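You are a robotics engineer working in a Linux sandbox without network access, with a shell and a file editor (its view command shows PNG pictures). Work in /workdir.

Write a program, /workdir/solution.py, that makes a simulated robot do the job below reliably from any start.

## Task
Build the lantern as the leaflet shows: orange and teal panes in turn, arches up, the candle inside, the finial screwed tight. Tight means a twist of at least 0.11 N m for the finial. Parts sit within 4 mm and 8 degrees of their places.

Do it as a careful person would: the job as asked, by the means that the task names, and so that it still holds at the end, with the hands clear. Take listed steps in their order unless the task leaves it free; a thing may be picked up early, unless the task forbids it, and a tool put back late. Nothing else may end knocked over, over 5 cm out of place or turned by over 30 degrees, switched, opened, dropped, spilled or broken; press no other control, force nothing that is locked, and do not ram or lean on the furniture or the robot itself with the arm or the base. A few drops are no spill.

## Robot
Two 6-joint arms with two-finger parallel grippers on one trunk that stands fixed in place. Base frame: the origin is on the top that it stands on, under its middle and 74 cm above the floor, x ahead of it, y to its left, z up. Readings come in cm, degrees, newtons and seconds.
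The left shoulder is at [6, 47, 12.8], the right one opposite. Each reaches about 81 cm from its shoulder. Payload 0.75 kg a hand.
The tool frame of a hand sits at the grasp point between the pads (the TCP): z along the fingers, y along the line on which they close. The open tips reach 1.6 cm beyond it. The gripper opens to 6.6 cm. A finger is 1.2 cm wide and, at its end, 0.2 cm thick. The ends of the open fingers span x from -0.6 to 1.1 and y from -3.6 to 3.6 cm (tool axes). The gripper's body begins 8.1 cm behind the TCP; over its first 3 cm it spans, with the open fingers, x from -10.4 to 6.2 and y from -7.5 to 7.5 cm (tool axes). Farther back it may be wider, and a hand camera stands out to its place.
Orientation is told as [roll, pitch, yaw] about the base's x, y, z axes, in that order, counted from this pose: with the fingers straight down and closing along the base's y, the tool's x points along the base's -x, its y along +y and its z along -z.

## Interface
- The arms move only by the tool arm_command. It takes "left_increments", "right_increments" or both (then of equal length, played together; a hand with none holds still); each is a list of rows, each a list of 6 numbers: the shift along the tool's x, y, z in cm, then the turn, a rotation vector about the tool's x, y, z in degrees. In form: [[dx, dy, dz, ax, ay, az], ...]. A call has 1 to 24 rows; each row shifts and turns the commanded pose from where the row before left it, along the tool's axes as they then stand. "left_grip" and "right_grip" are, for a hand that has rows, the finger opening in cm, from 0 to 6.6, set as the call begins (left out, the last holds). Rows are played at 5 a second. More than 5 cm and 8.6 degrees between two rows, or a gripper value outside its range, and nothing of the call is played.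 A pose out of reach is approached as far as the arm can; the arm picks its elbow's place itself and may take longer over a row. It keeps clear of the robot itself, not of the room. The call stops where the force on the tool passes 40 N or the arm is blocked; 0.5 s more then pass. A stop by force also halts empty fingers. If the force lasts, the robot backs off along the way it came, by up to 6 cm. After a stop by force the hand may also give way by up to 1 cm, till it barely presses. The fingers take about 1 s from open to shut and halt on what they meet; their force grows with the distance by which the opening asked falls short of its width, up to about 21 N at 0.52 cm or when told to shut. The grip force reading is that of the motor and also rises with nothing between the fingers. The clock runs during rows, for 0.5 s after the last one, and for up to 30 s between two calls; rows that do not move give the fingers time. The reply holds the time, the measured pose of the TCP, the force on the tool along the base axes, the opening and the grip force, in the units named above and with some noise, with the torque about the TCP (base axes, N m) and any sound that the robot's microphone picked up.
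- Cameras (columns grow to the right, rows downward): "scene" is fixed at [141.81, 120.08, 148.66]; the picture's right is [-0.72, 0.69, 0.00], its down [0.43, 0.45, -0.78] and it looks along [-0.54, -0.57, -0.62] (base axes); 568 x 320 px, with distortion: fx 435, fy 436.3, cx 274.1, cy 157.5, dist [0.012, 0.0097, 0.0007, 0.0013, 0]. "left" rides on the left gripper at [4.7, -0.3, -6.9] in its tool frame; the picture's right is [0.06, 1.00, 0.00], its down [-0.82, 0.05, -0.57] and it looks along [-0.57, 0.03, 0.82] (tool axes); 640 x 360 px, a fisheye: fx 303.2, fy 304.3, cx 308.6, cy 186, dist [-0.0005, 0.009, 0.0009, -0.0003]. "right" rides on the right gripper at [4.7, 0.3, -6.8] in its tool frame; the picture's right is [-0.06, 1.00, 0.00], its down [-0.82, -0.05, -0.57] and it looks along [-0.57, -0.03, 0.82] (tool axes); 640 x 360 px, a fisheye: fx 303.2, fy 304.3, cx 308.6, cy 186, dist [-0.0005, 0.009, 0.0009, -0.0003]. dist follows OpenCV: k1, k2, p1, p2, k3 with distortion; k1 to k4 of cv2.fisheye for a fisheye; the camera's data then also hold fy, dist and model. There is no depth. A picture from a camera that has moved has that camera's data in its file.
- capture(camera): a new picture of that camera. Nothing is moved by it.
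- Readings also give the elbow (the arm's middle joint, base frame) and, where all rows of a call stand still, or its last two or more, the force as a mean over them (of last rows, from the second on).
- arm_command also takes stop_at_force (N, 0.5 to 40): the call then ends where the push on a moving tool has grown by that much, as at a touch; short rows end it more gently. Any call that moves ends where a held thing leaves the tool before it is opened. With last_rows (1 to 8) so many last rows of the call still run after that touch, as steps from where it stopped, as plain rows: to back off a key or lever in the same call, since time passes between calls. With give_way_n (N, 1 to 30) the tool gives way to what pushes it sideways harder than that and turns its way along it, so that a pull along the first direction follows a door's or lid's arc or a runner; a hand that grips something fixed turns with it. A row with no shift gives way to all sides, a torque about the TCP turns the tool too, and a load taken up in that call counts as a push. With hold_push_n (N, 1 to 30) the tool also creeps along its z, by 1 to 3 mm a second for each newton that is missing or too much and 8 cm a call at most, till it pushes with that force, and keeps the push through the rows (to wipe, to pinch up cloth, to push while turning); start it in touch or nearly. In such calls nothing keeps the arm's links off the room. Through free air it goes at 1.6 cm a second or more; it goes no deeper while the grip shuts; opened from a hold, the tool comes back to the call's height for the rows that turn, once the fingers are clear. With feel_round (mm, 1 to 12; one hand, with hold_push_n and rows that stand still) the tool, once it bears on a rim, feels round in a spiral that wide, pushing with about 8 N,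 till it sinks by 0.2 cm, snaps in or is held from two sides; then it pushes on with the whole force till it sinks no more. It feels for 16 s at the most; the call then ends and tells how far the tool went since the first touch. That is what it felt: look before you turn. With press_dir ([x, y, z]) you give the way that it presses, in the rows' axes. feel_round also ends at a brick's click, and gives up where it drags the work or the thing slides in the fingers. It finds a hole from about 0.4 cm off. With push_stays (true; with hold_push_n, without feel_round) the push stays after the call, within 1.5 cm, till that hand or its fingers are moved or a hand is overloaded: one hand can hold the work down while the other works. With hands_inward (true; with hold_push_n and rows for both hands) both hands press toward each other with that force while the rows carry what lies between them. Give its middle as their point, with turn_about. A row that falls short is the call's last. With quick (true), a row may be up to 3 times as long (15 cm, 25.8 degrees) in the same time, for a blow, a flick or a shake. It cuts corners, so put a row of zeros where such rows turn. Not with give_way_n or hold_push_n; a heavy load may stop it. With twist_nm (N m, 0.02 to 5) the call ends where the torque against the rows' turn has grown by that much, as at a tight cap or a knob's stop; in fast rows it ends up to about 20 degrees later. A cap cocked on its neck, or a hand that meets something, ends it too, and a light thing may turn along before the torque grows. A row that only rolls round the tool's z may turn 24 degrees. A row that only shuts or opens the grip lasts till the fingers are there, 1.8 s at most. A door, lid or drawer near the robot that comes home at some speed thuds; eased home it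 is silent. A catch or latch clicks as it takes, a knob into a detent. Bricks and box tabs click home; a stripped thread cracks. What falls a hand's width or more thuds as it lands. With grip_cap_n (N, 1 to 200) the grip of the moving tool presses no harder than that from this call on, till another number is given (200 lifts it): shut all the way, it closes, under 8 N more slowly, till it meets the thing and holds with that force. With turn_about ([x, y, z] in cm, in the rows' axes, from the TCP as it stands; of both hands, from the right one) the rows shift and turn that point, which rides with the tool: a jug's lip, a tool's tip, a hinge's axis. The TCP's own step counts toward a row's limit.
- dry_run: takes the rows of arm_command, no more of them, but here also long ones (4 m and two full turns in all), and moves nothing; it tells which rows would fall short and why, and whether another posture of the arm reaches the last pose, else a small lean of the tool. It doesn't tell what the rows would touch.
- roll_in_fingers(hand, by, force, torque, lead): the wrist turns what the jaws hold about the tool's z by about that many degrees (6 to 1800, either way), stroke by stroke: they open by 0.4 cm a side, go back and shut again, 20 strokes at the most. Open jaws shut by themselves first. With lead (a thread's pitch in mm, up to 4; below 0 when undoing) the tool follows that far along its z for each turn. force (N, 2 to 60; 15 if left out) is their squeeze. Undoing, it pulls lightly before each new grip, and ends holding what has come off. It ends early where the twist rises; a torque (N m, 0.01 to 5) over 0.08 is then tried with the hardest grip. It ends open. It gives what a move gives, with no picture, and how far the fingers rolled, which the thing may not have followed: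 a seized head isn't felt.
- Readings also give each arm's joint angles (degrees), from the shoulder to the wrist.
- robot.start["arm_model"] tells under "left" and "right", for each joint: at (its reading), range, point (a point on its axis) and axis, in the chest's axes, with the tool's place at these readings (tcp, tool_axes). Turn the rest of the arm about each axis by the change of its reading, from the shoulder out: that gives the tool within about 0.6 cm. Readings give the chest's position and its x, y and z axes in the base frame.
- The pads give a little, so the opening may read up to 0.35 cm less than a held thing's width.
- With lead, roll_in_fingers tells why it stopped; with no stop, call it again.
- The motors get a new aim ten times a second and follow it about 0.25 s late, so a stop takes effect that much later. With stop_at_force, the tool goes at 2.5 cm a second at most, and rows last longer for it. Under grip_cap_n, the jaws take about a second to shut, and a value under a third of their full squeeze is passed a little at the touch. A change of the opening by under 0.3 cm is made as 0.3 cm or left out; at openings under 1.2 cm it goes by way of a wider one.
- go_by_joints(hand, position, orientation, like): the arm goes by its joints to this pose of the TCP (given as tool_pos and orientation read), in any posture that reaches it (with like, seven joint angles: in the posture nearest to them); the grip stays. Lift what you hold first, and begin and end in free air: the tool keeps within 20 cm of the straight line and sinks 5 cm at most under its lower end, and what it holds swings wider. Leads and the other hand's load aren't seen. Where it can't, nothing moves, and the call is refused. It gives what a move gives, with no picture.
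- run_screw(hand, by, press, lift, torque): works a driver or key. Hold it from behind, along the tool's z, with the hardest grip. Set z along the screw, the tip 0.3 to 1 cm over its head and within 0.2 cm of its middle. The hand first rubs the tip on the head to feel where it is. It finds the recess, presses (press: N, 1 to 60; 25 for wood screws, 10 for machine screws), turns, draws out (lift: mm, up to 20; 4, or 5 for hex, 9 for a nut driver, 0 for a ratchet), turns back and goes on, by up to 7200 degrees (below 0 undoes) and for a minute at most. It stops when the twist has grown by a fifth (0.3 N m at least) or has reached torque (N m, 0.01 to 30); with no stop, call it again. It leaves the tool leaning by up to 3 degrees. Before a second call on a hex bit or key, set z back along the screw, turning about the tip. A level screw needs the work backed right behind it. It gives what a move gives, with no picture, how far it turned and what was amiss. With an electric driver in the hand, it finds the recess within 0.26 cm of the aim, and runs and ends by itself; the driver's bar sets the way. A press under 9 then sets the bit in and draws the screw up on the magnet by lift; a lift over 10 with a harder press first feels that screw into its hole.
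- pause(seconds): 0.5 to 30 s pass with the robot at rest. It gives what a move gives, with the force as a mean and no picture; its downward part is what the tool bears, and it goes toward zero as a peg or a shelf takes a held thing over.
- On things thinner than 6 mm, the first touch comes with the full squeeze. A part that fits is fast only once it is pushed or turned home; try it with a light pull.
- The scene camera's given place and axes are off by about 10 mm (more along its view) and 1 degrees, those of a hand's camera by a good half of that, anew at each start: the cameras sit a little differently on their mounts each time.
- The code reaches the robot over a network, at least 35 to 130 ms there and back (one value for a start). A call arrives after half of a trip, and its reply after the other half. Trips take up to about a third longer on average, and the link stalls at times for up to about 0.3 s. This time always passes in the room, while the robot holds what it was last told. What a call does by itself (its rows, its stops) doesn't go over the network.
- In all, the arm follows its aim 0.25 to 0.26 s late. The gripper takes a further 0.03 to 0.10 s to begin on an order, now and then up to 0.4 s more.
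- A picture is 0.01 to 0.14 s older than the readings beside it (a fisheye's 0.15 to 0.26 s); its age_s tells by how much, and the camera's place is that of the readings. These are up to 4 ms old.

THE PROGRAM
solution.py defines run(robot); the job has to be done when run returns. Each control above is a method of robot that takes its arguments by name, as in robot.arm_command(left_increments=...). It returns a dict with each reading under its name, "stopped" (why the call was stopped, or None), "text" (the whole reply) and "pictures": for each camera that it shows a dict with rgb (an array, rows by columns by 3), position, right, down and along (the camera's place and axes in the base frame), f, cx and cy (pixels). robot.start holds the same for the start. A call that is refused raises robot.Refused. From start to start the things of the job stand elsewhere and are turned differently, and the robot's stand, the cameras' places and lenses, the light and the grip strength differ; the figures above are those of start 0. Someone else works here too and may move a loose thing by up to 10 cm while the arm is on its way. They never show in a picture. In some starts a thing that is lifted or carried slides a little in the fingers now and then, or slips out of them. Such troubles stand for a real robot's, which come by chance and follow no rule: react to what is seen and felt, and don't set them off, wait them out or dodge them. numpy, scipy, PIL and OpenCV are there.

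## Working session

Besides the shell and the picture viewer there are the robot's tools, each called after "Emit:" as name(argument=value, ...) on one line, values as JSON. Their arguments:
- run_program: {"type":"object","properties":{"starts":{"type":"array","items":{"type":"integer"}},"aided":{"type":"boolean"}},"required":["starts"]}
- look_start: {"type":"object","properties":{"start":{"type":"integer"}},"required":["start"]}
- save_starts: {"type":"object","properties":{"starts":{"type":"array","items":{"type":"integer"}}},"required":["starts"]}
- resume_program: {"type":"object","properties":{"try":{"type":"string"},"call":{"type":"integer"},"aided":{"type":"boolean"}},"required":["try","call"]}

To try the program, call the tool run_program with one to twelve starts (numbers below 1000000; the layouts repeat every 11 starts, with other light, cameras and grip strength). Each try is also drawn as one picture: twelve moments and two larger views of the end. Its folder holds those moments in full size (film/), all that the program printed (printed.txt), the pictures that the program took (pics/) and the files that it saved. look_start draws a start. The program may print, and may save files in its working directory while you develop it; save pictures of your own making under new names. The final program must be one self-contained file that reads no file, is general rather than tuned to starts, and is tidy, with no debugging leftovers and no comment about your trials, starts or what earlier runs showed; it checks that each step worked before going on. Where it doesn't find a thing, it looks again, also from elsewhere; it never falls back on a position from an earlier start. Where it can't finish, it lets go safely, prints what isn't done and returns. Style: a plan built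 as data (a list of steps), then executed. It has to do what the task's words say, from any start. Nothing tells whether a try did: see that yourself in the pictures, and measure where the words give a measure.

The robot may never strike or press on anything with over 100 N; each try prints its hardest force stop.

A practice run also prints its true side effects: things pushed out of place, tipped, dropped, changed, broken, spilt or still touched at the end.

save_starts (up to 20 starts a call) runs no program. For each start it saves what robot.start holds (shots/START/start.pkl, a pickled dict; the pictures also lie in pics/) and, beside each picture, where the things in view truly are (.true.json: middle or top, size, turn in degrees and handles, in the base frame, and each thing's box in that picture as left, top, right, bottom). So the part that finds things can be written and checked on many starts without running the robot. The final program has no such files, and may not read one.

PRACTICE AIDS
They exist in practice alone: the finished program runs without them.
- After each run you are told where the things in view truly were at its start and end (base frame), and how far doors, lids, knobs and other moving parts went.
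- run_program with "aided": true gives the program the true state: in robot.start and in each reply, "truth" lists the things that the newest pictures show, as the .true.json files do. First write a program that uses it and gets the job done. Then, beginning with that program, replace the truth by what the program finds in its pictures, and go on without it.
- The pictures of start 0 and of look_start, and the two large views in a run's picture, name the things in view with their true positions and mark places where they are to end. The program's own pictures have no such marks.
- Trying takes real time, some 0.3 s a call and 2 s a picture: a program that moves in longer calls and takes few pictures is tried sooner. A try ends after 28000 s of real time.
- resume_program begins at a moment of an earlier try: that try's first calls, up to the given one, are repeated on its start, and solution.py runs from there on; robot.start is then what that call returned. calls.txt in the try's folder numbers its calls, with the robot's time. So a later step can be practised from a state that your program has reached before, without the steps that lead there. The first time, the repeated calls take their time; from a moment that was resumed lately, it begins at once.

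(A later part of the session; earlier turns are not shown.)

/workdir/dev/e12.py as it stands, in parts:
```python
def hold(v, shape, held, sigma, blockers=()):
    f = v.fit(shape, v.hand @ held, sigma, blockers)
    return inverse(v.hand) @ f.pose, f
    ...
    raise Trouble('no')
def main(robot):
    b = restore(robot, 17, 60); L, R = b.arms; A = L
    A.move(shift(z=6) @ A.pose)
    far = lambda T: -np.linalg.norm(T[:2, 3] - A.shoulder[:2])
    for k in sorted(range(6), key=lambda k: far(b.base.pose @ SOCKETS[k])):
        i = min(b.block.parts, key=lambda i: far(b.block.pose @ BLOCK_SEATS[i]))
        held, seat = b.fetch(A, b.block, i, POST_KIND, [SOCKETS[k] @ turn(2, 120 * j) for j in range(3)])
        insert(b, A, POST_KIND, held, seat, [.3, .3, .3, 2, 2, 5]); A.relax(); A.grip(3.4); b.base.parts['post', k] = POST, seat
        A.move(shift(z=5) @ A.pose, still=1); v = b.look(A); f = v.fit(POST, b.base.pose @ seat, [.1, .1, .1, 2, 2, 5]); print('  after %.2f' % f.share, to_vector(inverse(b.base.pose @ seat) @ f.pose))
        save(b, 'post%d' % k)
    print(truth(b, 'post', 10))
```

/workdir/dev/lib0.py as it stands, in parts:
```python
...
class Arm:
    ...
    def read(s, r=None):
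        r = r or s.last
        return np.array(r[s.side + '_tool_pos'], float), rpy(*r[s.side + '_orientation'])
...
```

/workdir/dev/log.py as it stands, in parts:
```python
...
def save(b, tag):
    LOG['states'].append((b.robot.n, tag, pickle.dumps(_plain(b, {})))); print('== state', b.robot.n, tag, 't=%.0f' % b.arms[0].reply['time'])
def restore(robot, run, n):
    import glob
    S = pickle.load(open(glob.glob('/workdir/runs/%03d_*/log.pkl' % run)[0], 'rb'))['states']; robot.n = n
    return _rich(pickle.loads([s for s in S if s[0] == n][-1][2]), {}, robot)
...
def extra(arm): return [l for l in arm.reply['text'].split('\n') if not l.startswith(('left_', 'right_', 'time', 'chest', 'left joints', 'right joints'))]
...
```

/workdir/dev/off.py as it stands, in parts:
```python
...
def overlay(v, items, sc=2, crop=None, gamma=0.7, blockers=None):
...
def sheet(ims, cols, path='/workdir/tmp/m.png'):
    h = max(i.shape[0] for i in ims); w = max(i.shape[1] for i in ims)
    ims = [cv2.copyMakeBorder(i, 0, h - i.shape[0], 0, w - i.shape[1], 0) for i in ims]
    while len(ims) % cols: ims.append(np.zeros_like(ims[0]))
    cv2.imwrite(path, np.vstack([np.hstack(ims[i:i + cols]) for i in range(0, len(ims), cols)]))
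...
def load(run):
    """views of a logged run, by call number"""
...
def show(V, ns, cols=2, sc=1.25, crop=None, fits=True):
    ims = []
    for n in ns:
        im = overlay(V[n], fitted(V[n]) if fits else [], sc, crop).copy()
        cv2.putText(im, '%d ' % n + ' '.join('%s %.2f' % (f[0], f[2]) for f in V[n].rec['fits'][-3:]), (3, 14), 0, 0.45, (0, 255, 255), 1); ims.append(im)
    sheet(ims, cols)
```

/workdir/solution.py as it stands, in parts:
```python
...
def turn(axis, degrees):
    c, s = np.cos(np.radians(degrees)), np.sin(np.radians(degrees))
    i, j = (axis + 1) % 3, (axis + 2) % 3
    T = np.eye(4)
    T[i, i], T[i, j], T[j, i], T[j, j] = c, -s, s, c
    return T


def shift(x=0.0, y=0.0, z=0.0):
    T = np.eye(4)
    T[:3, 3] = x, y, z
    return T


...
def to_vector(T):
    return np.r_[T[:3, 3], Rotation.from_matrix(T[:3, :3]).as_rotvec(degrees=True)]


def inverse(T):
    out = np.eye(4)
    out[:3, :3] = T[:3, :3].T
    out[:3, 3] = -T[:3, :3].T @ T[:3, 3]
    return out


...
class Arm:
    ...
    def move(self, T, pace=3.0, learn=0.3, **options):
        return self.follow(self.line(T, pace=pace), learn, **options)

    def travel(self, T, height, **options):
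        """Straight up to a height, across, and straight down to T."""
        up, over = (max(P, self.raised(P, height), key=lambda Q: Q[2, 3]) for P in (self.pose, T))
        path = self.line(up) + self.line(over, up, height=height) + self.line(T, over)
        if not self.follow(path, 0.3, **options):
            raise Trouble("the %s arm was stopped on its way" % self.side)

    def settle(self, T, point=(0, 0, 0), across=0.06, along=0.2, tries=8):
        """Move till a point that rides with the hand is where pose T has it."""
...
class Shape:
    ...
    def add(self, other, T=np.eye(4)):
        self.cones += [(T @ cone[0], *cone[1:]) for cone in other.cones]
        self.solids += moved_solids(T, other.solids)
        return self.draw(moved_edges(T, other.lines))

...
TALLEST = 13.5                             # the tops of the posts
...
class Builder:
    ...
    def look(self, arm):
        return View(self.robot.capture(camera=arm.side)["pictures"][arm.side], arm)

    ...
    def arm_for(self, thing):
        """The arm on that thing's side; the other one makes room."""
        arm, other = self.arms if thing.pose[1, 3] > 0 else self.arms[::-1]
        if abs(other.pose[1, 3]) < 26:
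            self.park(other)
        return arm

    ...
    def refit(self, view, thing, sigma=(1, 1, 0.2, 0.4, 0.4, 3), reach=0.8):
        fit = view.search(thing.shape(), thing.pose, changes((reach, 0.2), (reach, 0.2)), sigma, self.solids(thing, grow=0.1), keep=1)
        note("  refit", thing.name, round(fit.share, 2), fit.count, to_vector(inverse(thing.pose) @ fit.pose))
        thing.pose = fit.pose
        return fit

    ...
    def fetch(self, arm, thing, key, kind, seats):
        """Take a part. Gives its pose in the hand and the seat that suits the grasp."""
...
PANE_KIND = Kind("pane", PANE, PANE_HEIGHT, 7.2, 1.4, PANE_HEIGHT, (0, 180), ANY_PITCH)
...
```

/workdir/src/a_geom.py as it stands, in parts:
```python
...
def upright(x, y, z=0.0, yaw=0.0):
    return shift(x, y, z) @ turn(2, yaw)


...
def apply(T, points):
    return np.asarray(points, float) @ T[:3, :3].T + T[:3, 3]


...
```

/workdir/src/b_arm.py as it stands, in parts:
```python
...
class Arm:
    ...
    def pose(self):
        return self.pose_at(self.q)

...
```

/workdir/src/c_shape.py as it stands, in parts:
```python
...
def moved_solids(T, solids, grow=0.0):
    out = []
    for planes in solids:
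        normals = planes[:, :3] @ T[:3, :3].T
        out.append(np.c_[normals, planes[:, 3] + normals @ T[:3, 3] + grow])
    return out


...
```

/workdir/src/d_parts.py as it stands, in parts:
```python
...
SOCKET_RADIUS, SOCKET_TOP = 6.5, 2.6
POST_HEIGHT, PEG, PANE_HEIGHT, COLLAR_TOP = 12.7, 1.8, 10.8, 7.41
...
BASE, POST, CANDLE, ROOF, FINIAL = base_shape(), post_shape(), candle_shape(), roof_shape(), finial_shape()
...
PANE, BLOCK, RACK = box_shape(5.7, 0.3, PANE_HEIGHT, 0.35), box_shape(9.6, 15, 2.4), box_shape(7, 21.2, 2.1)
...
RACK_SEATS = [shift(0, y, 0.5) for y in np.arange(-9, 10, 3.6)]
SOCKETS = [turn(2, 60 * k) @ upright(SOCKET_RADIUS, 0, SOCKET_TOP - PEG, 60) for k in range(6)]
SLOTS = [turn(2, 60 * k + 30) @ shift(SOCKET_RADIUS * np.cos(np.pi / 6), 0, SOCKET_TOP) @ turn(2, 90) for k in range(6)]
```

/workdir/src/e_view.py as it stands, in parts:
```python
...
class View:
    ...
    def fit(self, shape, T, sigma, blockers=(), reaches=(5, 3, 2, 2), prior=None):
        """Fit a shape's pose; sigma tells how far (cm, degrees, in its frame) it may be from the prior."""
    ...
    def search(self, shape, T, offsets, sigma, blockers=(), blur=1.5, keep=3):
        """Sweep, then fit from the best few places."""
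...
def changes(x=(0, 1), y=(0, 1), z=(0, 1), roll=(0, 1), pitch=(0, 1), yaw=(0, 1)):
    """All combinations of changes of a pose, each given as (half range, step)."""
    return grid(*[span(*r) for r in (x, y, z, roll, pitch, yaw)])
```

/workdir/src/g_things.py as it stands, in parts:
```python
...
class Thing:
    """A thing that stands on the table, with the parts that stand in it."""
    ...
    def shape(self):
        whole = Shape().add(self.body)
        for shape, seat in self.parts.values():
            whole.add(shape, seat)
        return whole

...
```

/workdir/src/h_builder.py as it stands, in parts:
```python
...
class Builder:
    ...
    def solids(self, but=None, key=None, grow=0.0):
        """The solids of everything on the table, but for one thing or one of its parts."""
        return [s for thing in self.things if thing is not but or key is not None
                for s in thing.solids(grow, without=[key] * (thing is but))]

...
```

Emit:
resume_program(try="017_start4", call=60, aided=true)

```text
start 4: the program ran to its end; ended at 164 s after 45 calls; force stops 0; side effects: lantern post5 is still touched; picture: runs/018_start4/film.png
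truly, at the start (base frame, cm): lantern base middle [19.5, 3.9, 1.3], turned -113.0 degrees; lantern post middle [6.3, 30.7, 7.1], turned -7.0 degrees; orange pane middle [2.7, -10.3, 5.9], turned -7.0 degrees; lantern post middle [5.6, 25.7, 7.1], turned -7.0 degrees; orange pane middle [2.2, -13.9, 5.9], turned -7.0 degrees; lantern post middle [5.0, 20.8, 7.1], turned -7.0 degrees; orange pane middle [1.8, -17.4, 5.9], turned -7.0 degrees; lantern post middle [11.3, 30.1, 7.1], turned -7.0 degrees; teal pane middle [1.3, -21.0, 5.9], turned -7.0 degrees; lantern post middle [10.6, 25.1, 7.1], turned -7.0 degrees; teal pane middle [0.8, -24.6, 5.9], turned -7.0 degrees; lantern post middle [10.0, 20.1, 7.1], turned -7.0 degrees; teal pane middle [0.4, -28.2, 5.9], turned -7.0 degrees; battery candle middle [19.7, 26.3, 3.9], turned -114.0 degrees; lantern roof middle [21.1, -26.4, 4.1], turned -100.0 degrees; finial middle [30.4, 29.3, 1.9], turned -112.0 degrees
truly, at the end (base frame, cm): lantern base middle [17.4, -1.3, 1.3], turned -104.0 degrees; lantern post middle [6.3, 30.7, 7.1], turned -7.0 degrees; orange pane middle [2.7, -10.3, 5.9], turned -7.0 degrees; lantern post middle [5.6, 25.7, 7.1], turned -7.0 degrees; orange pane middle [2.2, -13.9, 5.9], turned -7.0 degrees; lantern post middle [5.0, 20.8, 7.1], turned -7.0 degrees; orange pane middle [1.8, -17.4, 5.9], turned -7.0 degrees; lantern post middle [11.3, 30.1, 7.1], turned -7.0 degrees; teal pane middle [1.3, -21.0, 5.9], turned -7.0 degrees; lantern post middle [10.6, 25.1, 7.1], turned -7.0 degrees; teal pane middle [0.8, -24.6, 5.9], turned -7.0 degrees; lantern post middle [15.8, -7.6, 9.6], turned -164.0 degrees; teal pane middle [0.4, -28.2, 5.9], turned -7.0 degrees; battery candle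 middle [17.4, -1.4, 4.7], turned -158.0 degrees; lantern roof middle [21.1, -26.4, 4.1], turned -100.0 degrees; finial middle [30.4, 29.3, 1.9], turned -112.0 degrees
  grasp 2.35 (5, 315)
  refit post block 0.76 371 [ 0.19 -0.11  0.07 -0.09  0.21 -0.08]
  part 0.73 112 [ 0.    0.01 -0.02  0.07  0.03  0.53]
  width 1.69 [-0.01 -0.06  0.04  0.08 -0.27  0.19]
  held 0.86 [ 0.02 -0.07  0.03 -0.21 -0.27 -0.43] base 0.92 193 [-0.04  0.01 -0.09 -0.21  0.16  0.12]
  settled 2 [-0.04  0.    2.   -0.07 -0.03  0.05]
  peck [-0.05  0.23  1.9   0.84 -0.04  0.23] []
  held 0.86 [ 0.06 -0.16 -0.   -0.88 -0.3  -0.21] base 0.92 194 [ 0.05 -0.01  0.04 -0.06  0.05 -0.06]
  settled 5 [ 0.04  0.09  2.37  0.22 -0.08 -0.06]
  peck [-0.01  0.22  1.89  0.62  0.    0.01] []
  held 0.84 [ 0.09 -0.13 -0.   -0.7  -0.51 -0.12] base 0.93 201 [-0.01  0.04  0.01  0.02 -0.06  0.12]
  settled 5 [ 0.04 -0.2   1.93 -0.49 -0.07 -0.01]
  peck [-0.13  0.26  1.84  0.67  0.23 -0.1 ] []
  held 0.77 [ 0.14 -0.24 -0.   -1.34 -0.79 -0.89] base 0.91 202 [ 0.01 -0.03  0.    0.03 -0.01 -0.01]
  settled 5 [-0.07 -0.07  1.86 -0.24  0.16 -0.16]
  peck [-0.14  0.13  1.82  0.54  0.13  0.09] []
  held 0.80 [ 0.17 -0.16  0.01 -0.88 -0.93 -0.51] base 0.94 212 [-0.02 -0.01 -0.01 -0.02  0.01  0.07]
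  settled 5 [ 0.07 -0.03  2.07 -0.02  0.09 -0.13]
  peck [0.05 0.24 1.89 0.8  0.06 0.17] []
Traceback (most recent call last):
  File "solution.py", line 871, in run
    try: main(robot)
         ~~~~^^^^^^^
  File "solution.py", line 903, in main
    insert(b, A, POST_KIND, held, seat, [.3, .3, .3, 2, 2, 5]); A.relax(); A.grip(3.4); b.base.parts['post', k] = POST, seat
    ~~~~~~^^^^^^^^^^^^^^^^^^^^^^^^^^^^^^^^^^^^^^^^^^^^^^^^^^^^
  File "solution.py", line 895, in insert
    raise Trouble('no')
<run_path>.Trouble: no
```

```bash
cd /workdir; cat > tmp/t.py <<'E'
exec(open('dev/off.py').read())
L,V=load(18); print(V.ns)
sheet([overlay(V[V.ns[1]],[],2.2,(120,0,560,300))],1)
E
python tmp/t.py; sed -i 's/upright(SOCKET_RADIUS, 0, SOCKET_TOP - PEG, 60)/shift(SOCKET_RADIUS, 0, SOCKET_TOP - PEG)/' src/d_parts.py; cat src/*.py dev/log.py dev/e12.py > solution.py
```

```text
[63, 69, 74, 82, 90, 98]
```

View /workdir/tmp/m.png

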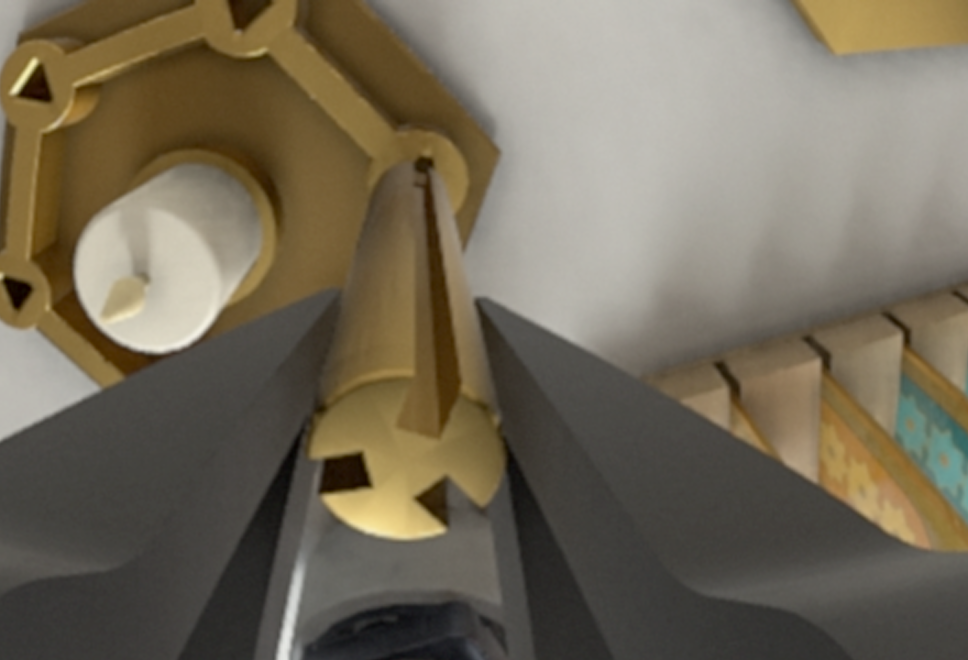

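Emit:
resume_program(try="017_start4", call=60, aided=true)

```text
start 4: the program ran to its end; ended at 259 s after 115 calls; force stops 0; side effects: none; picture: runs/019_start4/film.png
truly, at the start (base frame, cm): lantern base middle [19.5, 3.9, 1.3], turned -113.0 degrees; lantern post middle [6.3, 30.7, 7.1], turned -7.0 degrees; orange pane middle [2.7, -10.3, 5.9], turned -7.0 degrees; lantern post middle [5.6, 25.7, 7.1], turned -7.0 degrees; orange pane middle [2.2, -13.9, 5.9], turned -7.0 degrees; lantern post middle [5.0, 20.8, 7.1], turned -7.0 degrees; orange pane middle [1.8, -17.4, 5.9], turned -7.0 degrees; lantern post middle [11.3, 30.1, 7.1], turned -7.0 degrees; teal pane middle [1.3, -21.0, 5.9], turned -7.0 degrees; lantern post middle [10.6, 25.1, 7.1], turned -7.0 degrees; teal pane middle [0.8, -24.6, 5.9], turned -7.0 degrees; lantern post middle [10.0, 20.1, 7.1], turned -7.0 degrees; teal pane middle [0.4, -28.2, 5.9], turned -7.0 degrees; battery candle middle [19.7, 26.3, 3.9], turned -114.0 degrees; lantern roof middle [21.1, -26.4, 4.1], turned -100.0 degrees; finial middle [30.4, 29.3, 1.9], turned -112.0 degrees
truly, at the end (base frame, cm): lantern base middle [17.4, -1.3, 1.3], turned -104.0 degrees; lantern post middle [19.0, 5.0, 7.3], turned -43.0 degrees; orange pane middle [2.7, -10.3, 5.9], turned -7.0 degrees; lantern post middle [23.7, 0.5, 7.3], turned 16.0 degrees; orange pane middle [2.2, -13.9, 5.9], turned -7.0 degrees; lantern post middle [22.1, -5.9, 7.3], turned -44.0 degrees; orange pane middle [1.8, -17.4, 5.9], turned -7.0 degrees; lantern post middle [12.7, 3.2, 7.3], turned 15.0 degrees; teal pane middle [1.3, -21.0, 5.9], turned -7.0 degrees; lantern post middle [11.1, -3.1, 7.3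], turned -45.0 degrees; teal pane middle [0.8, -24.6, 5.9], turned -7.0 degrees; lantern post middle [15.8, -7.6, 7.3], turned 16.0 degrees; teal pane middle [0.4, -28.2, 5.9], turned -7.0 degrees; battery candle middle [17.4, -1.4, 4.7], turned -158.0 degrees; lantern roof middle [21.1, -26.4, 4.1], turned -100.0 degrees; finial middle [30.4, 29.3, 1.9], turned -112.0 degrees
95 176 [ 0.14 -0.02  0.06 -0.03 -0.21 -0.02]
  settled 4 [-0.04  0.01  2.06 -0.    0.09 -0.04]
  peck [ 0.04 -0.08  1.4  -0.16 -0.08 -0.09] []
  down [ 0.18 -0.24  0.12 -0.69 -0.52 -0.19] [0.1, -12.6, 13.1] []
  seen [-0.03  0.02  0.1   0.82  0.68 -0.63] slip [-0.21  0.24 -0.01  1.45  1.28 -0.39]
  after 0.76 [-0.01 -0.02  0.05  0.06  0.3  -0.29]
== state 118 post5 t=187
  grasp 0.0 (0, 270)
  refit post block 0.78 211 [ 0.03 -0.04  0.01  0.12  0.04  0.21]
  part 0.7 107 [-0.01 -0.02 -0.02 -0.01  0.04 -0.94]
  width 1.66 [-0.03 -0.05  0.07 -0.08 -0.18  0.36]
  held 0.75 [-0.01 -0.15 -0.02 -0.48 -0.13  0.72] base 0.93 151 [-0.11 -0.09 -0.09 -0.01 -0.08  0.01]
  settled 5 [-0.03  0.05  1.99  0.2   0.16 -0.02]
  peck [ 0.06 -0.05  1.21 -0.09 -0.14 -0.06] []
  down [ 0.06 -0.35  0.12 -0.99 -0.25 -0.05] [-1.9, 5.8, 4.1] []
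  seen [ 0.03  0.01  0.18  0.67 -0.19 -0.1 ] slip [-0.01  0.34  0.06  1.78  0.05  0.03]
  after 0.74 [ 0.09  0.01  0.09  0.46 -0.28 -0.13]
== state 138 post2 t=212
  grasp 1.78 (10, 315)
  refit post block 0.75 251 [-0.05  0.02 -0.06 -0.14 -0.07 -0.02]
  part 0.71 99 [ 0.01  0.   -0.02  0.06  0.03  0.75]
  width 1.69 [-0.03  0.    0.16  0.09 -0.33  0.02]
  held 0.77 [-0.03 -0.01  0.13 -0.42 -0.04 -0.73] base 0.88 127 [ 0.13  0.04 -0.01  0.39 -0.08 -0.05]
  settled 5 [-0.   -0.02  2.15 -0.08 -0.16 -0.02]
  peck [-0.09 -0.    1.09 -0.04  0.1   0.04] []
  down [-0.1  -0.28  0.28 -0.88  0.28  0.09] [1.5, -4.7, 19.8] []
  seen [-0.04  0.03  0.32  1.19  0.12 -0.38] slip [ 0.04  0.33  0.04  1.87 -0.21 -0.37]
  after 0.72 [-0.02  0.06  0.11  0.62  0.3  -0.43]
== state 157 post4 t=236
  grasp 1.71 (10, 285)
  refit post block 0.87 208 [ 0.01 -0.08 -0.01 -0.06  0.09 -0.18]
  part 0.78 108 [-0.03  0.05  0.    0.23  0.15 -0.51]
  width 1.69 [-0.03 -0.07  0.1  -0.04  0.    0.08]
  held 0.78 [ 0.01 -0.08  0.12 -0.37 -0.35  0.28] base 0.79 117 [-0.01 -0.05 -0.05 -0.2  -0.47  0.01]
  settled 4 [ 0.02 -0.04  2.11  0.01 -0.07 -0.11]
  peck [-0.02  0.03  1.14 -0.05 -0.04  0.09] []
  down [ 0.24 -0.19  0.35 -0.41 -0.71  0.02] [0.4, -5.4, 20.9] []
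  seen [-0.03  0.04  0.34  0.67  0.83  0.6 ] slip [-0.28  0.18  0.07  1.05  1.59  0.54]
  after 0.76 [-0.07  0.09  0.11  0.97  0.83  0.81]
== state 175 post3 t=259
[([19.0, 5.0, 7.3], -43.0, 0, [0.9, 13.6]), ([23.7, 0.5, 7.3], 16.0, 0, [0.9, 13.6]), ([22.1, -5.9, 7.3], -44.0, 0, [0.9, 13.6]), ([12.7, 3.2, 7.3], 15.0, 0, [0.9, 13.6]), ([11.1, -3.1, 7.3], -45.0, 0, [0.9, 13.6]), ([15.8, -7.6, 7.3], 16.0, 0, [0.9, 13.6])]
```

```bash
cd /workdir; head -28 runs/019*/printed.txt | grep -E "peck|down|seen|after|held"
cat > tmp/t.py <<'E'
exec(open('dev/off.py').read())
L,V=load(19); print(V.ns)
show(V,V.ns[-2:],1,1.6)
E
python tmp/t.py; tail -3 runs/019*/calls.txt | cut -c1-150
```

```text
  held 0.82 [-0.08 -0.07 -0.01 -0.11  0.22 -1.24] base 0.93 82 [-0.01  0.08 -0.01  0.04 -0.07  0.04]
  peck [ 0.02  0.06  1.04  0.09 -0.05  0.19] []
  down [-0.07 -0.08  0.07 -0.53  0.15 -0.09] [1.5, -3.3, 4.7] []
  seen [ 0.02  0.03  0.13  0.02 -0.21  0.01] slip [ 0.07  0.09  0.02  0.46 -0.34  0.06]
  after 0.92 [ 0.02 -0.04 -0.02  0.43 -0.48  0.88]
  held 0.78 [-0.   -0.03  0.02  0.02  0.33 -0.56] base 0.95 124 [-0.1  -0.04 -0.02  0.09  0.09  0.02]
  peck [-0.04 -0.02  1.18 -0.06  0.15 -0.06] []
  down [ 0.18 -0.22  0.11 -0.53 -0.58  0.1 ] [5.4, -18.1, 8.4] []
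  seen [ 0.03 -0.02  0.08  0.67  0.15  0.43] slip [-0.12  0.19 -0.02  1.21  0.75  0.34]
  after 0.80 [ 0.03 -0.03 -0.    0.36  0.15  0.37]
  held 0.75 [-0.02 -0.07  0.05 -0.68  0.2  -0.81] base 0.95 176 [ 0.14 -0.02  0.06 -0.03 -0.21 -0.02]
[63, 68, 76, 80, 82, 88, 96, 100, 102, 107, 114, 118, 120, 126, 134, 138, 140, 145, 153, 157, 159, 164, 171, 175]
173 257.6 s arm_command
174 259.1 s arm_command
175 259.2 s capture
```

View /workdir/tmp/m.png

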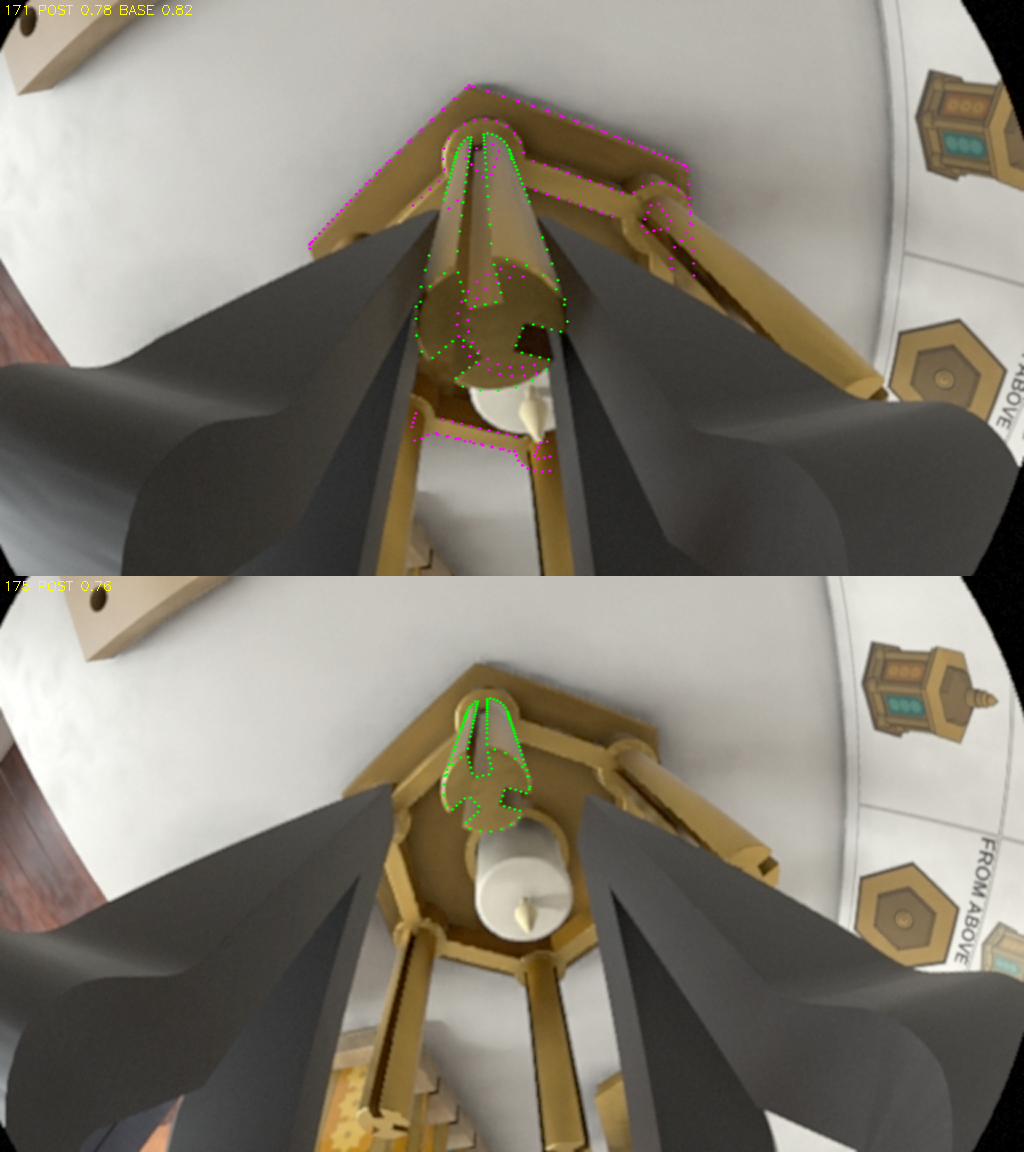

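```bash
cd /workdir; python - <<'E'
import json,glob
for n in range(11):
    s=set()
    for f in glob.glob('shots/%d/pics/*.true.json'%n):
        d=json.load(open(f)); d=d['things'] if isinstance(d,dict) and 'things' in d else d
        for t in d:
            if 'pane' in t['name']: s.add((t['tilt'],tuple(t['size'])))
    print(n,s)
print(t)
E
python - <<'E'
s=open('/workdir/src/d_parts.py').read()
s=s.replace("shift(SOCKET_RADIUS, 0, SOCKET_TOP - PEG)","shift(SOCKET_RADIUS, 0, 0.9)")
open('/workdir/src/d_parts.py','w').write(s)
s=open('/workdir/dev/e12.py').read()
i=s.index('def main')
s=s[:i]+'''def main(robot):
    b = restore(robot, 19, 175); L, R = b.arms; A = b.arm_for(b.rack)
    for k in range(6): b.base.parts['post', k] = POST, SOCKETS[k]
    far = lambda T: -np.linalg.norm(T[:2, 3] - A.shoulder[:2])
    order = sorted(range(6), key=lambda k: far(b.base.pose @ SLOTS[k])); k = order[0]
    i = max(b.rack.parts, key=lambda i: (b.rack.pose @ RACK_SEATS[i])[1, 3])
    held, seat = b.fetch(A, b.rack, i, PANE_KIND, [SLOTS[k] @ turn(2, 180 * j) for j in range(2)])
    b.look(A)
    kind = PANE_KIND; at = lambda z: b.base.pose @ seat @ shift(z=z) @ inverse(held)
    A.travel(at(11 + 0.8), TALLEST + 1 + kind.grip_height, still=1)
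    v = b.look(A); h, f = hold(v, PANE, held, [.3, .1, .3, 1, 2, 1]); print(f.share, to_vector(inverse(held) @ h))
    b.refit(v, b.base)
    b.held, b.seat = held, seat
    save(b, 'pane')
'''
open('/workdir/dev/e13.py','w').write(s)
E
cat src/*.py dev/log.py dev/e13.py > solution.py
```

```text
0 {(0, (5.7, 0.3, 10.8))}
1 {(0, (5.7, 0.3, 10.8))}
2 {(0, (5.7, 0.3, 10.8))}
3 {(0, (5.7, 0.3, 10.8))}
4 {(0, (5.7, 0.3, 10.8))}
5 {(0, (5.7, 0.3, 10.8))}
6 {(0, (5.7, 0.3, 10.8)), (0, (21.2, 7.0, 2.1))}
7 {(0, (5.7, 0.3, 10.8)), (0, (21.2, 7.0, 2.1))}
8 {(0, (5.7, 0.3, 10.8))}
9 {(0, (5.7, 0.3, 10.8))}
10 {(0, (5.7, 0.3, 10.8))}
{'name': 'finial', 'centre': [12.9, -33.4, 1.9], 'size': [2.7, 2.7, 3.8], 'yaw': 98.0, 'tilt': 0, 'foot_top_z': [0.0, 3.8]}
```

Emit:
resume_program(try="019_start4", call=175, aided=true)

```text
start 4: the program ran to its end; ended at 281 s after 10 calls; force stops 0; side effects: lantern pane0 is still touched; picture: runs/020_start4/film.png
truly, at the start (base frame, cm): lantern base middle [19.5, 3.9, 1.3], turned -113.0 degrees; lantern post middle [6.3, 30.7, 7.1], turned -7.0 degrees; orange pane middle [2.7, -10.3, 5.9], turned -7.0 degrees; lantern post middle [5.6, 25.7, 7.1], turned -7.0 degrees; orange pane middle [2.2, -13.9, 5.9], turned -7.0 degrees; lantern post middle [5.0, 20.8, 7.1], turned -7.0 degrees; orange pane middle [1.8, -17.4, 5.9], turned -7.0 degrees; lantern post middle [11.3, 30.1, 7.1], turned -7.0 degrees; teal pane middle [1.3, -21.0, 5.9], turned -7.0 degrees; lantern post middle [10.6, 25.1, 7.1], turned -7.0 degrees; teal pane middle [0.8, -24.6, 5.9], turned -7.0 degrees; lantern post middle [10.0, 20.1, 7.1], turned -7.0 degrees; teal pane middle [0.4, -28.2, 5.9], turned -7.0 degrees; battery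 candle middle [19.7, 26.3, 3.9], turned -114.0 degrees; lantern roof middle [21.1, -26.4, 4.1], turned -100.0 degrees; finial middle [30.4, 29.3, 1.9], turned -112.0 degrees
truly, at the end (base frame, cm): lantern base middle [17.4, -1.3, 1.3], turned -104.0 degrees; lantern post middle [19.0, 5.0, 7.3], turned -42.0 degrees; orange pane middle [21.6, 3.1, 19.5], turned -44.0 degrees; lantern post middle [23.7, 0.4, 7.3], turned 16.0 degrees; orange pane middle [2.3, -13.9, 5.9], turned -7.0 degrees; lantern post middle [22.1, -5.9, 7.3], turned -44.0 degrees; orange pane middle [1.8, -17.4, 5.9], turned -7.0 degrees; lantern post middle [12.7, 3.2, 7.3], turned 15.0 degrees; teal pane middle [1.3, -21.0, 5.9], turned -7.0 degrees; lantern post middle [11.1, -3.1, 7.3], turned -44.0 degrees; teal pane middle [0.8, -24.6, 5.9], turned -7.0 degrees; lantern post middle [15.8, -7.7, 7.3], turned 17.0 degrees; teal pane middle [0.4, -28.1, 5.9], turned -7.0 degrees; battery candle middle [17.4, -1.4, 4.7], turned -158.0 degrees; lantern roof middle [21.1, -26.4, 4.1], turned -100.0 degrees; finial middle [30.4, 29.3, 1.9], turned -112.0 degrees
  grasp 7.47 (-10, 180)
  refit pane rack 0.76 423 [ 0.58  0.23  0.08  0.23  0.03 -0.  ]
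  part 0.7 76 [ 0.    0.08  0.01  0.35  0.1  -0.74]
  width 0.19 [ 0.05 -0.02 -0.13  0.27  0.1  -0.15]
0.6541353383458647 [ 0.18  0.01  0.1   0.19 -0.94  0.31]
  refit base 0.75 638 [-0.1   0.1   0.15  0.18  0.83 -0.24]
== state 185 pane t=266
```

```bash
cd /workdir; cat > tmp/t.py <<'E'
exec(open('dev/off.py').read())
L,V=load(20); print(V.ns)
sheet([overlay(V[V.ns[0]],[],1.6,(0,0,640,330)),overlay(V[V.ns[-1]],[],3.2,(150,0,470,260))],1)
E
python tmp/t.py
```

```text
[179, 183, 185]
```

View /workdir/tmp/m.png

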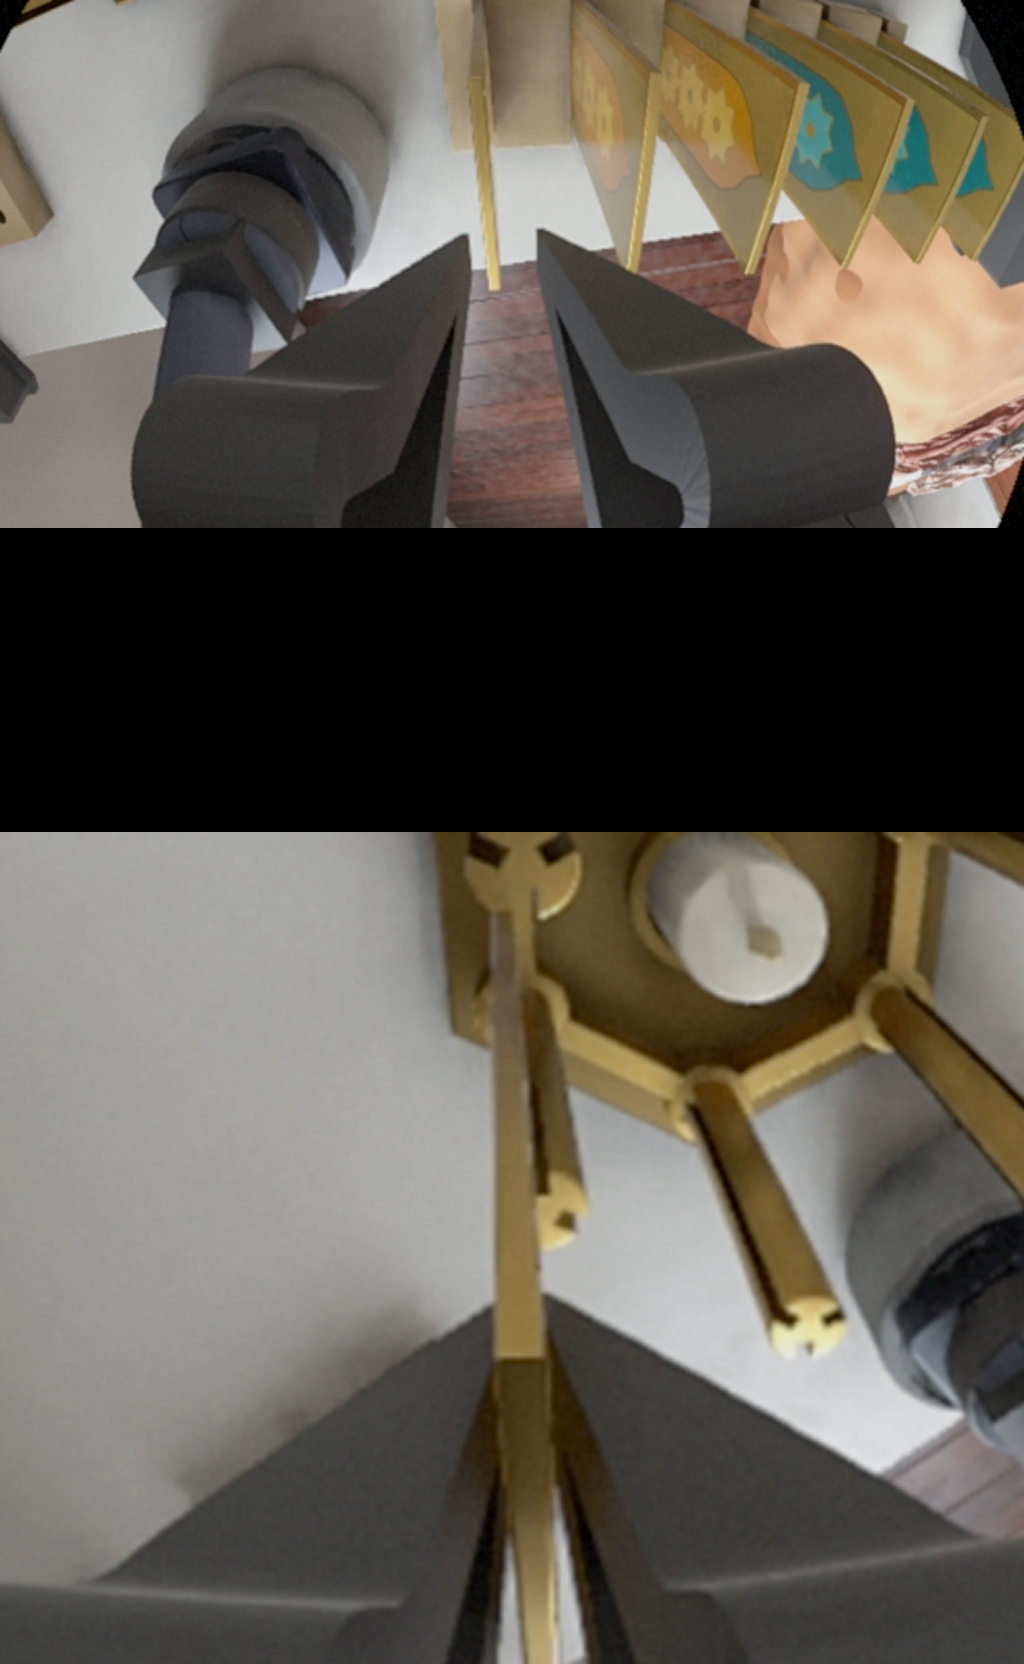

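```bash
cd /workdir; cat > tmp/t.py <<'E'
exec(open('dev/off.py').read())
def lantern(n=6):
    t=Thing('b',BASE,60,{('post',k):(POST,SOCKETS[k]) for k in range(n)}); t.parts['candle']=CANDLE,shift(z=.8); return t
for run,ns in ((20,[185]),(19,[175,171])):
  L,V=load(run)
  for n in ns:
    v=V[n]; b=lantern(); b.pose=upright(18.0,-1.1,0,-103.7)
    pane=[(PANE,v.camera@f[1]) for f in v.rec['fits'] if f[0]=='PANE']
    bl=moved_solids(pane[0][1],PANE.solids,.05) if pane else []
    f=v.search(b.shape(),b.pose,changes((.8,.2),(.8,.2)),[1,1,1,2,2,2],bl); b.pose=f.pose
    print(n,to_vector(f.pose),f.share)
    items=[]
    for k in range(6):
        T=b.pose@SOCKETS[k]
        g=v.fit(POST,T,[.02,.02,.02,2,2,3],bl+b.solids(.05,without=[('post',k)])[len(BASE.solids):])
        print('  ',k,'%.2f'%g.share,g.count,apply(inverse(T)@g.pose,[0,0,12.7])-[0,0,12.7],to_vector(inverse(T)@g.pose)[5].round(1)); items.append((POST,g.pose))
    if n==185: sheet([overlay(v,items+pane,4,(260,0,500,220))],1)
E
python tmp/t.py
```

```text
185 [  18.146   -1.208    0.102    0.283   -0.123 -103.907] 0.787012987012987
   0 0.93 81 [-0.003  0.009 -0.001] 0.6
   1 0.00 0 [-0.  0. -0.] 0.0
   2 0.86 31 [-0.007 -0.003  0.001] -0.1
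   3 0.84 62 [0.01  0.022 0.   ] 2.1
   4 0.81 136 [ 0.018  0.017 -0.002] -0.9
   5 0.87 146 [ 0.012 -0.008  0.   ] -0.1
175 [  18.045   -1.188    0.094   -0.051    0.33  -103.435] 0.7678571428571429
   0 0.83 99 [ 0.053 -0.009 -0.006] 0.5
   1 0.00 0 [-0. -0. -0.] 0.0
   2 0.83 80 [-0.006 -0.006 -0.003] -0.2
   3 0.81 113 [ 0.005 -0.001  0.002] 0.4
   4 0.00 0 [ 0.  0. -0.] 0.0
   5 0.87 133 [ 0.028  0.027 -0.003] -0.4
171 [  17.992   -1.258    0.118   -0.028    0.457 -103.597] 0.7566964285714286
   0 0.92 35 [ 0.149 -0.015  0.001] 1.1
   1 0.00 0 [ 0. -0.  0.] 0.0
   2 0.85 64 [-0.014  0.038 -0.003] -0.2
   3 0.77 100 [-0.017 -0.006 -0.001] 0.6
   4 0.00 0 [-0.  0.  0.] 0.0
   5 0.83 25 [-0.006 -0.189 -0.002] 0.1
```

View /workdir/tmp/m.png

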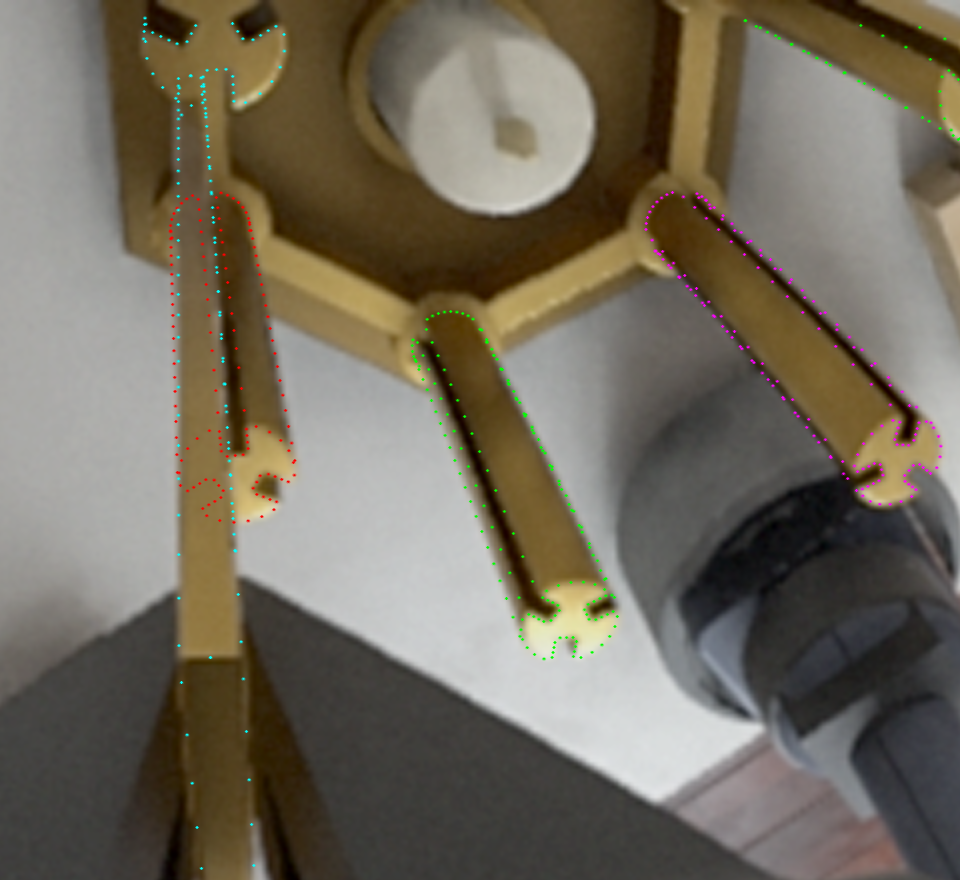

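```bash
cd /workdir; python - <<'E'
s=open('/workdir/dev/e12.py').read()
i=s.index('def main')
s=s[:i]+'''def main(robot):
    b = restore(robot, 20, 185); L, R = b.arms; A = R; held, seat = b.held, b.seat; base = b.base
    at = lambda z: base.pose @ seat @ shift(z=z) @ inverse(held)
    def err():
        E = inverse(base.pose @ seat) @ A.pose @ held
        return np.r_[E[0, 3], apply(E, [[2.85, 0, 0], [-2.85, 0, 0]])[:, 1], E[2, 3] - 11, to_vector(E)[3:5]]
    for k in range(8):
        A.move(at(11.5), still=1)
        v = b.look(A); old = held
        held, f = hold(v, PANE, held, [.3, .1, .3, 1, 2, 1])
        g = v.fit(base.shape(), base.pose, [.5, .5, .15, .4, .4, 1], moved_solids(f.pose, PANE.solids, .05))
        print('held %.2f' % f.share, to_vector(inverse(old) @ held), 'base %.2f %d' % (g.share, g.count), to_vector(inverse(base.pose) @ g.pose)); base.pose = g.pose
        n = b.robot.n; A.settle(at(11.2), held[:3, 3], 0.04, 0.12, 6); print('  settled', b.robot.n - n, err())
        A.move(at(10.5), pace=0.4, learn=0); print('  peck', err(), A.reply['right_wrist_force'], extra(A))
'''
open('/workdir/dev/e14.py','w').write(s)
E
cat src/*.py dev/log.py dev/e14.py > solution.py
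```

```text
(no output)
```

Emit:
resume_program(try="020_start4", call=185, aided=true)

```text
start 4: the program ran to its end; ended at 339 s after 66 calls; force stops 0; side effects: lantern pane0 is still touched; picture: runs/021_start4/film.png
truly, at the start (base frame, cm): lantern base middle [19.5, 3.9, 1.3], turned -113.0 degrees; lantern post middle [6.3, 30.7, 7.1], turned -7.0 degrees; orange pane middle [2.7, -10.3, 5.9], turned -7.0 degrees; lantern post middle [5.6, 25.7, 7.1], turned -7.0 degrees; orange pane middle [2.2, -13.9, 5.9], turned -7.0 degrees; lantern post middle [5.0, 20.8, 7.1], turned -7.0 degrees; orange pane middle [1.8, -17.4, 5.9], turned -7.0 degrees; lantern post middle [11.3, 30.1, 7.1], turned -7.0 degrees; teal pane middle [1.3, -21.0, 5.9], turned -7.0 degrees; lantern post middle [10.6, 25.1, 7.1], turned -7.0 degrees; teal pane middle [0.8, -24.6, 5.9], turned -7.0 degrees; lantern post middle [10.0, 20.1, 7.1], turned -7.0 degrees; teal pane middle [0.4, -28.2, 5.9], turned -7.0 degrees; battery candle middle [19.7, 26.3, 3.9], turned -114.0 degrees; lantern roof middle [21.1, -26.4, 4.1], turned -100.0 degrees; finial middle [30.4, 29.3, 1.9], turned -112.0 degrees
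truly, at the end (base frame, cm): lantern base middle [17.4, -1.3, 1.3], turned -104.0 degrees; lantern post middle [19.0, 5.0, 7.3], turned -42.0 degrees; orange pane middle [21.4, 2.7, 18.5], turned -44.0 degrees; lantern post middle [23.7, 0.5, 7.3], turned 16.0 degrees; orange pane middle [2.3, -13.9, 5.9], turned -7.0 degrees; lantern post middle [22.1, -5.9, 7.3], turned -44.0 degrees; orange pane middle [1.8, -17.4, 5.9], turned -7.0 degrees; lantern post middle [12.7, 3.2, 7.3], turned 15.0 degrees; teal pane middle [1.3, -21.0, 5.9], turned -7.0 degrees; lantern post middle [11.1, -3.1, 7.3], turned -44.0 degrees; teal pane middle [0.8, -24.6, 5.9], turned -7.0 degrees; lantern post middle [15.8, -7.7, 7.3], turned 17.0 degrees; teal pane middle [0.4, -28.1, 5.9], turned -7.0 degrees; battery candle middle [17.4, -1.4, 4.7], turned -158.0 degrees; lantern roof middle [21.1, -26.4, 4.1], turned -100.0 degrees; finial middle [30.4, 29.3, 1.9], turned -112.0 degrees
held 0.68 [-0.19  0.02 -0.03  0.23  0.37  0.28] base 0.74 591 [-0.01  0.01 -0.07  0.04  0.17 -0.24]
  settled 6 [-0.05 -0.02 -0.02  0.03 -0.15  0.09]
  peck [ 0.13 -0.09 -0.07 -0.85 -0.59 -0.36] [9.3, 22.4, 6.8] []
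held 0.69 [-0.03 -0.   -0.01  0.01  0.09 -0.04] base 0.77 608 [ 0.02 -0.04  0.06 -0.   -0.17  0.26]
  settled 6 [-0.06  0.16  0.17  0.41  0.33  0.14]
  peck [-0.01  0.    0.03 -0.82 -0.44 -0.11] [8.0, 22.7, 6.7] []
held 0.77 [ 0.02 -0.01  0.   -0.09 -0.1  -0.05] base 0.78 618 [ 0.03  0.06  0.02  0.04 -0.03 -0.03]
  settled 5 [ 0.01  0.03  0.03  0.15 -0.1  -0.07]
  peck [-0.01  0.02  0.   -0.43  0.07 -0.02] [9.4, 21.8, 7.5] []
held 0.77 [ 0.01  0.    0.01  0.01 -0.    0.04] base 0.77 605 [-0.07 -0.07 -0.01 -0.1   0.11  0.08]
  settled 6 [ 0.05 -0.07 -0.06  0.29 -0.06 -0.05]
  peck [-0.01  0.07  0.05 -1.03 -0.35 -0.12] [8.0, 21.1, 7.2] []
held 0.78 [ 0.01  0.01  0.    0.09 -0.04 -0.02] base 0.78 624 [ 0.04  0.05 -0.01  0.1  -0.05 -0.03]
  settled 6 [ 0.01  0.01  0.02  0.34  0.04 -0.03]
  peck [ 0.   -0.06 -0.06 -1.16 -0.58 -0.19] [7.9, 22.3, 6.8] []
held 0.72 [ 0.12 -0.    0.04  0.02 -0.39  0.03] base 0.78 623 [ 0.01 -0.   -0.03 -0.01 -0.05  0.  ]
  settled 6 [-0.04  0.03  0.04  0.35  0.13  0.09]
  peck [ 0.01 -0.05 -0.05 -1.24 -0.69 -0.29] [7.8, 22.5, 6.9] []
held 0.76 [-0.13  0.   -0.04  0.    0.42 -0.05] base 0.79 622 [-0.05  0.    0.05  0.01  0.1  -0.03]
  settled 1 [-0.01 -0.03 -0.04  0.16 -0.23  0.06]
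  peck [ 0.09  0.11  0.1  -1.18 -0.53 -0.37] [8.0, 21.7, 7.4] []
held 0.75 [-0.   -0.01 -0.   -0.08  0.01 -0.  ] base 0.80 633 [ 0.06 -0.02 -0.06 -0.06 -0.13  0.07]
  settled 6 [-0.09  0.08  0.06  0.2   0.09  0.09]
  peck [-0.06 -0.08 -0.07 -0.58 -0.32 -0.03] [8.4, 22.7, 7.5] []
```

```bash
cd /workdir; ls runs/021*/film; python -c "
import cv2; im=cv2.imread('runs/021_start4/film.png'); print(im.shape); cv2.imwrite('tmp/m.png', im[im.shape[0]//2:])"
```

```text
00_261s.png
01_261s.png
02_275s.png
03_275s.png
04_290s.png
05_290s.png
06_306s.png
07_306s.png
08_323s.png
09_323s.png
10_339s.png
11_339s.png
(1000, 1280, 3)
```

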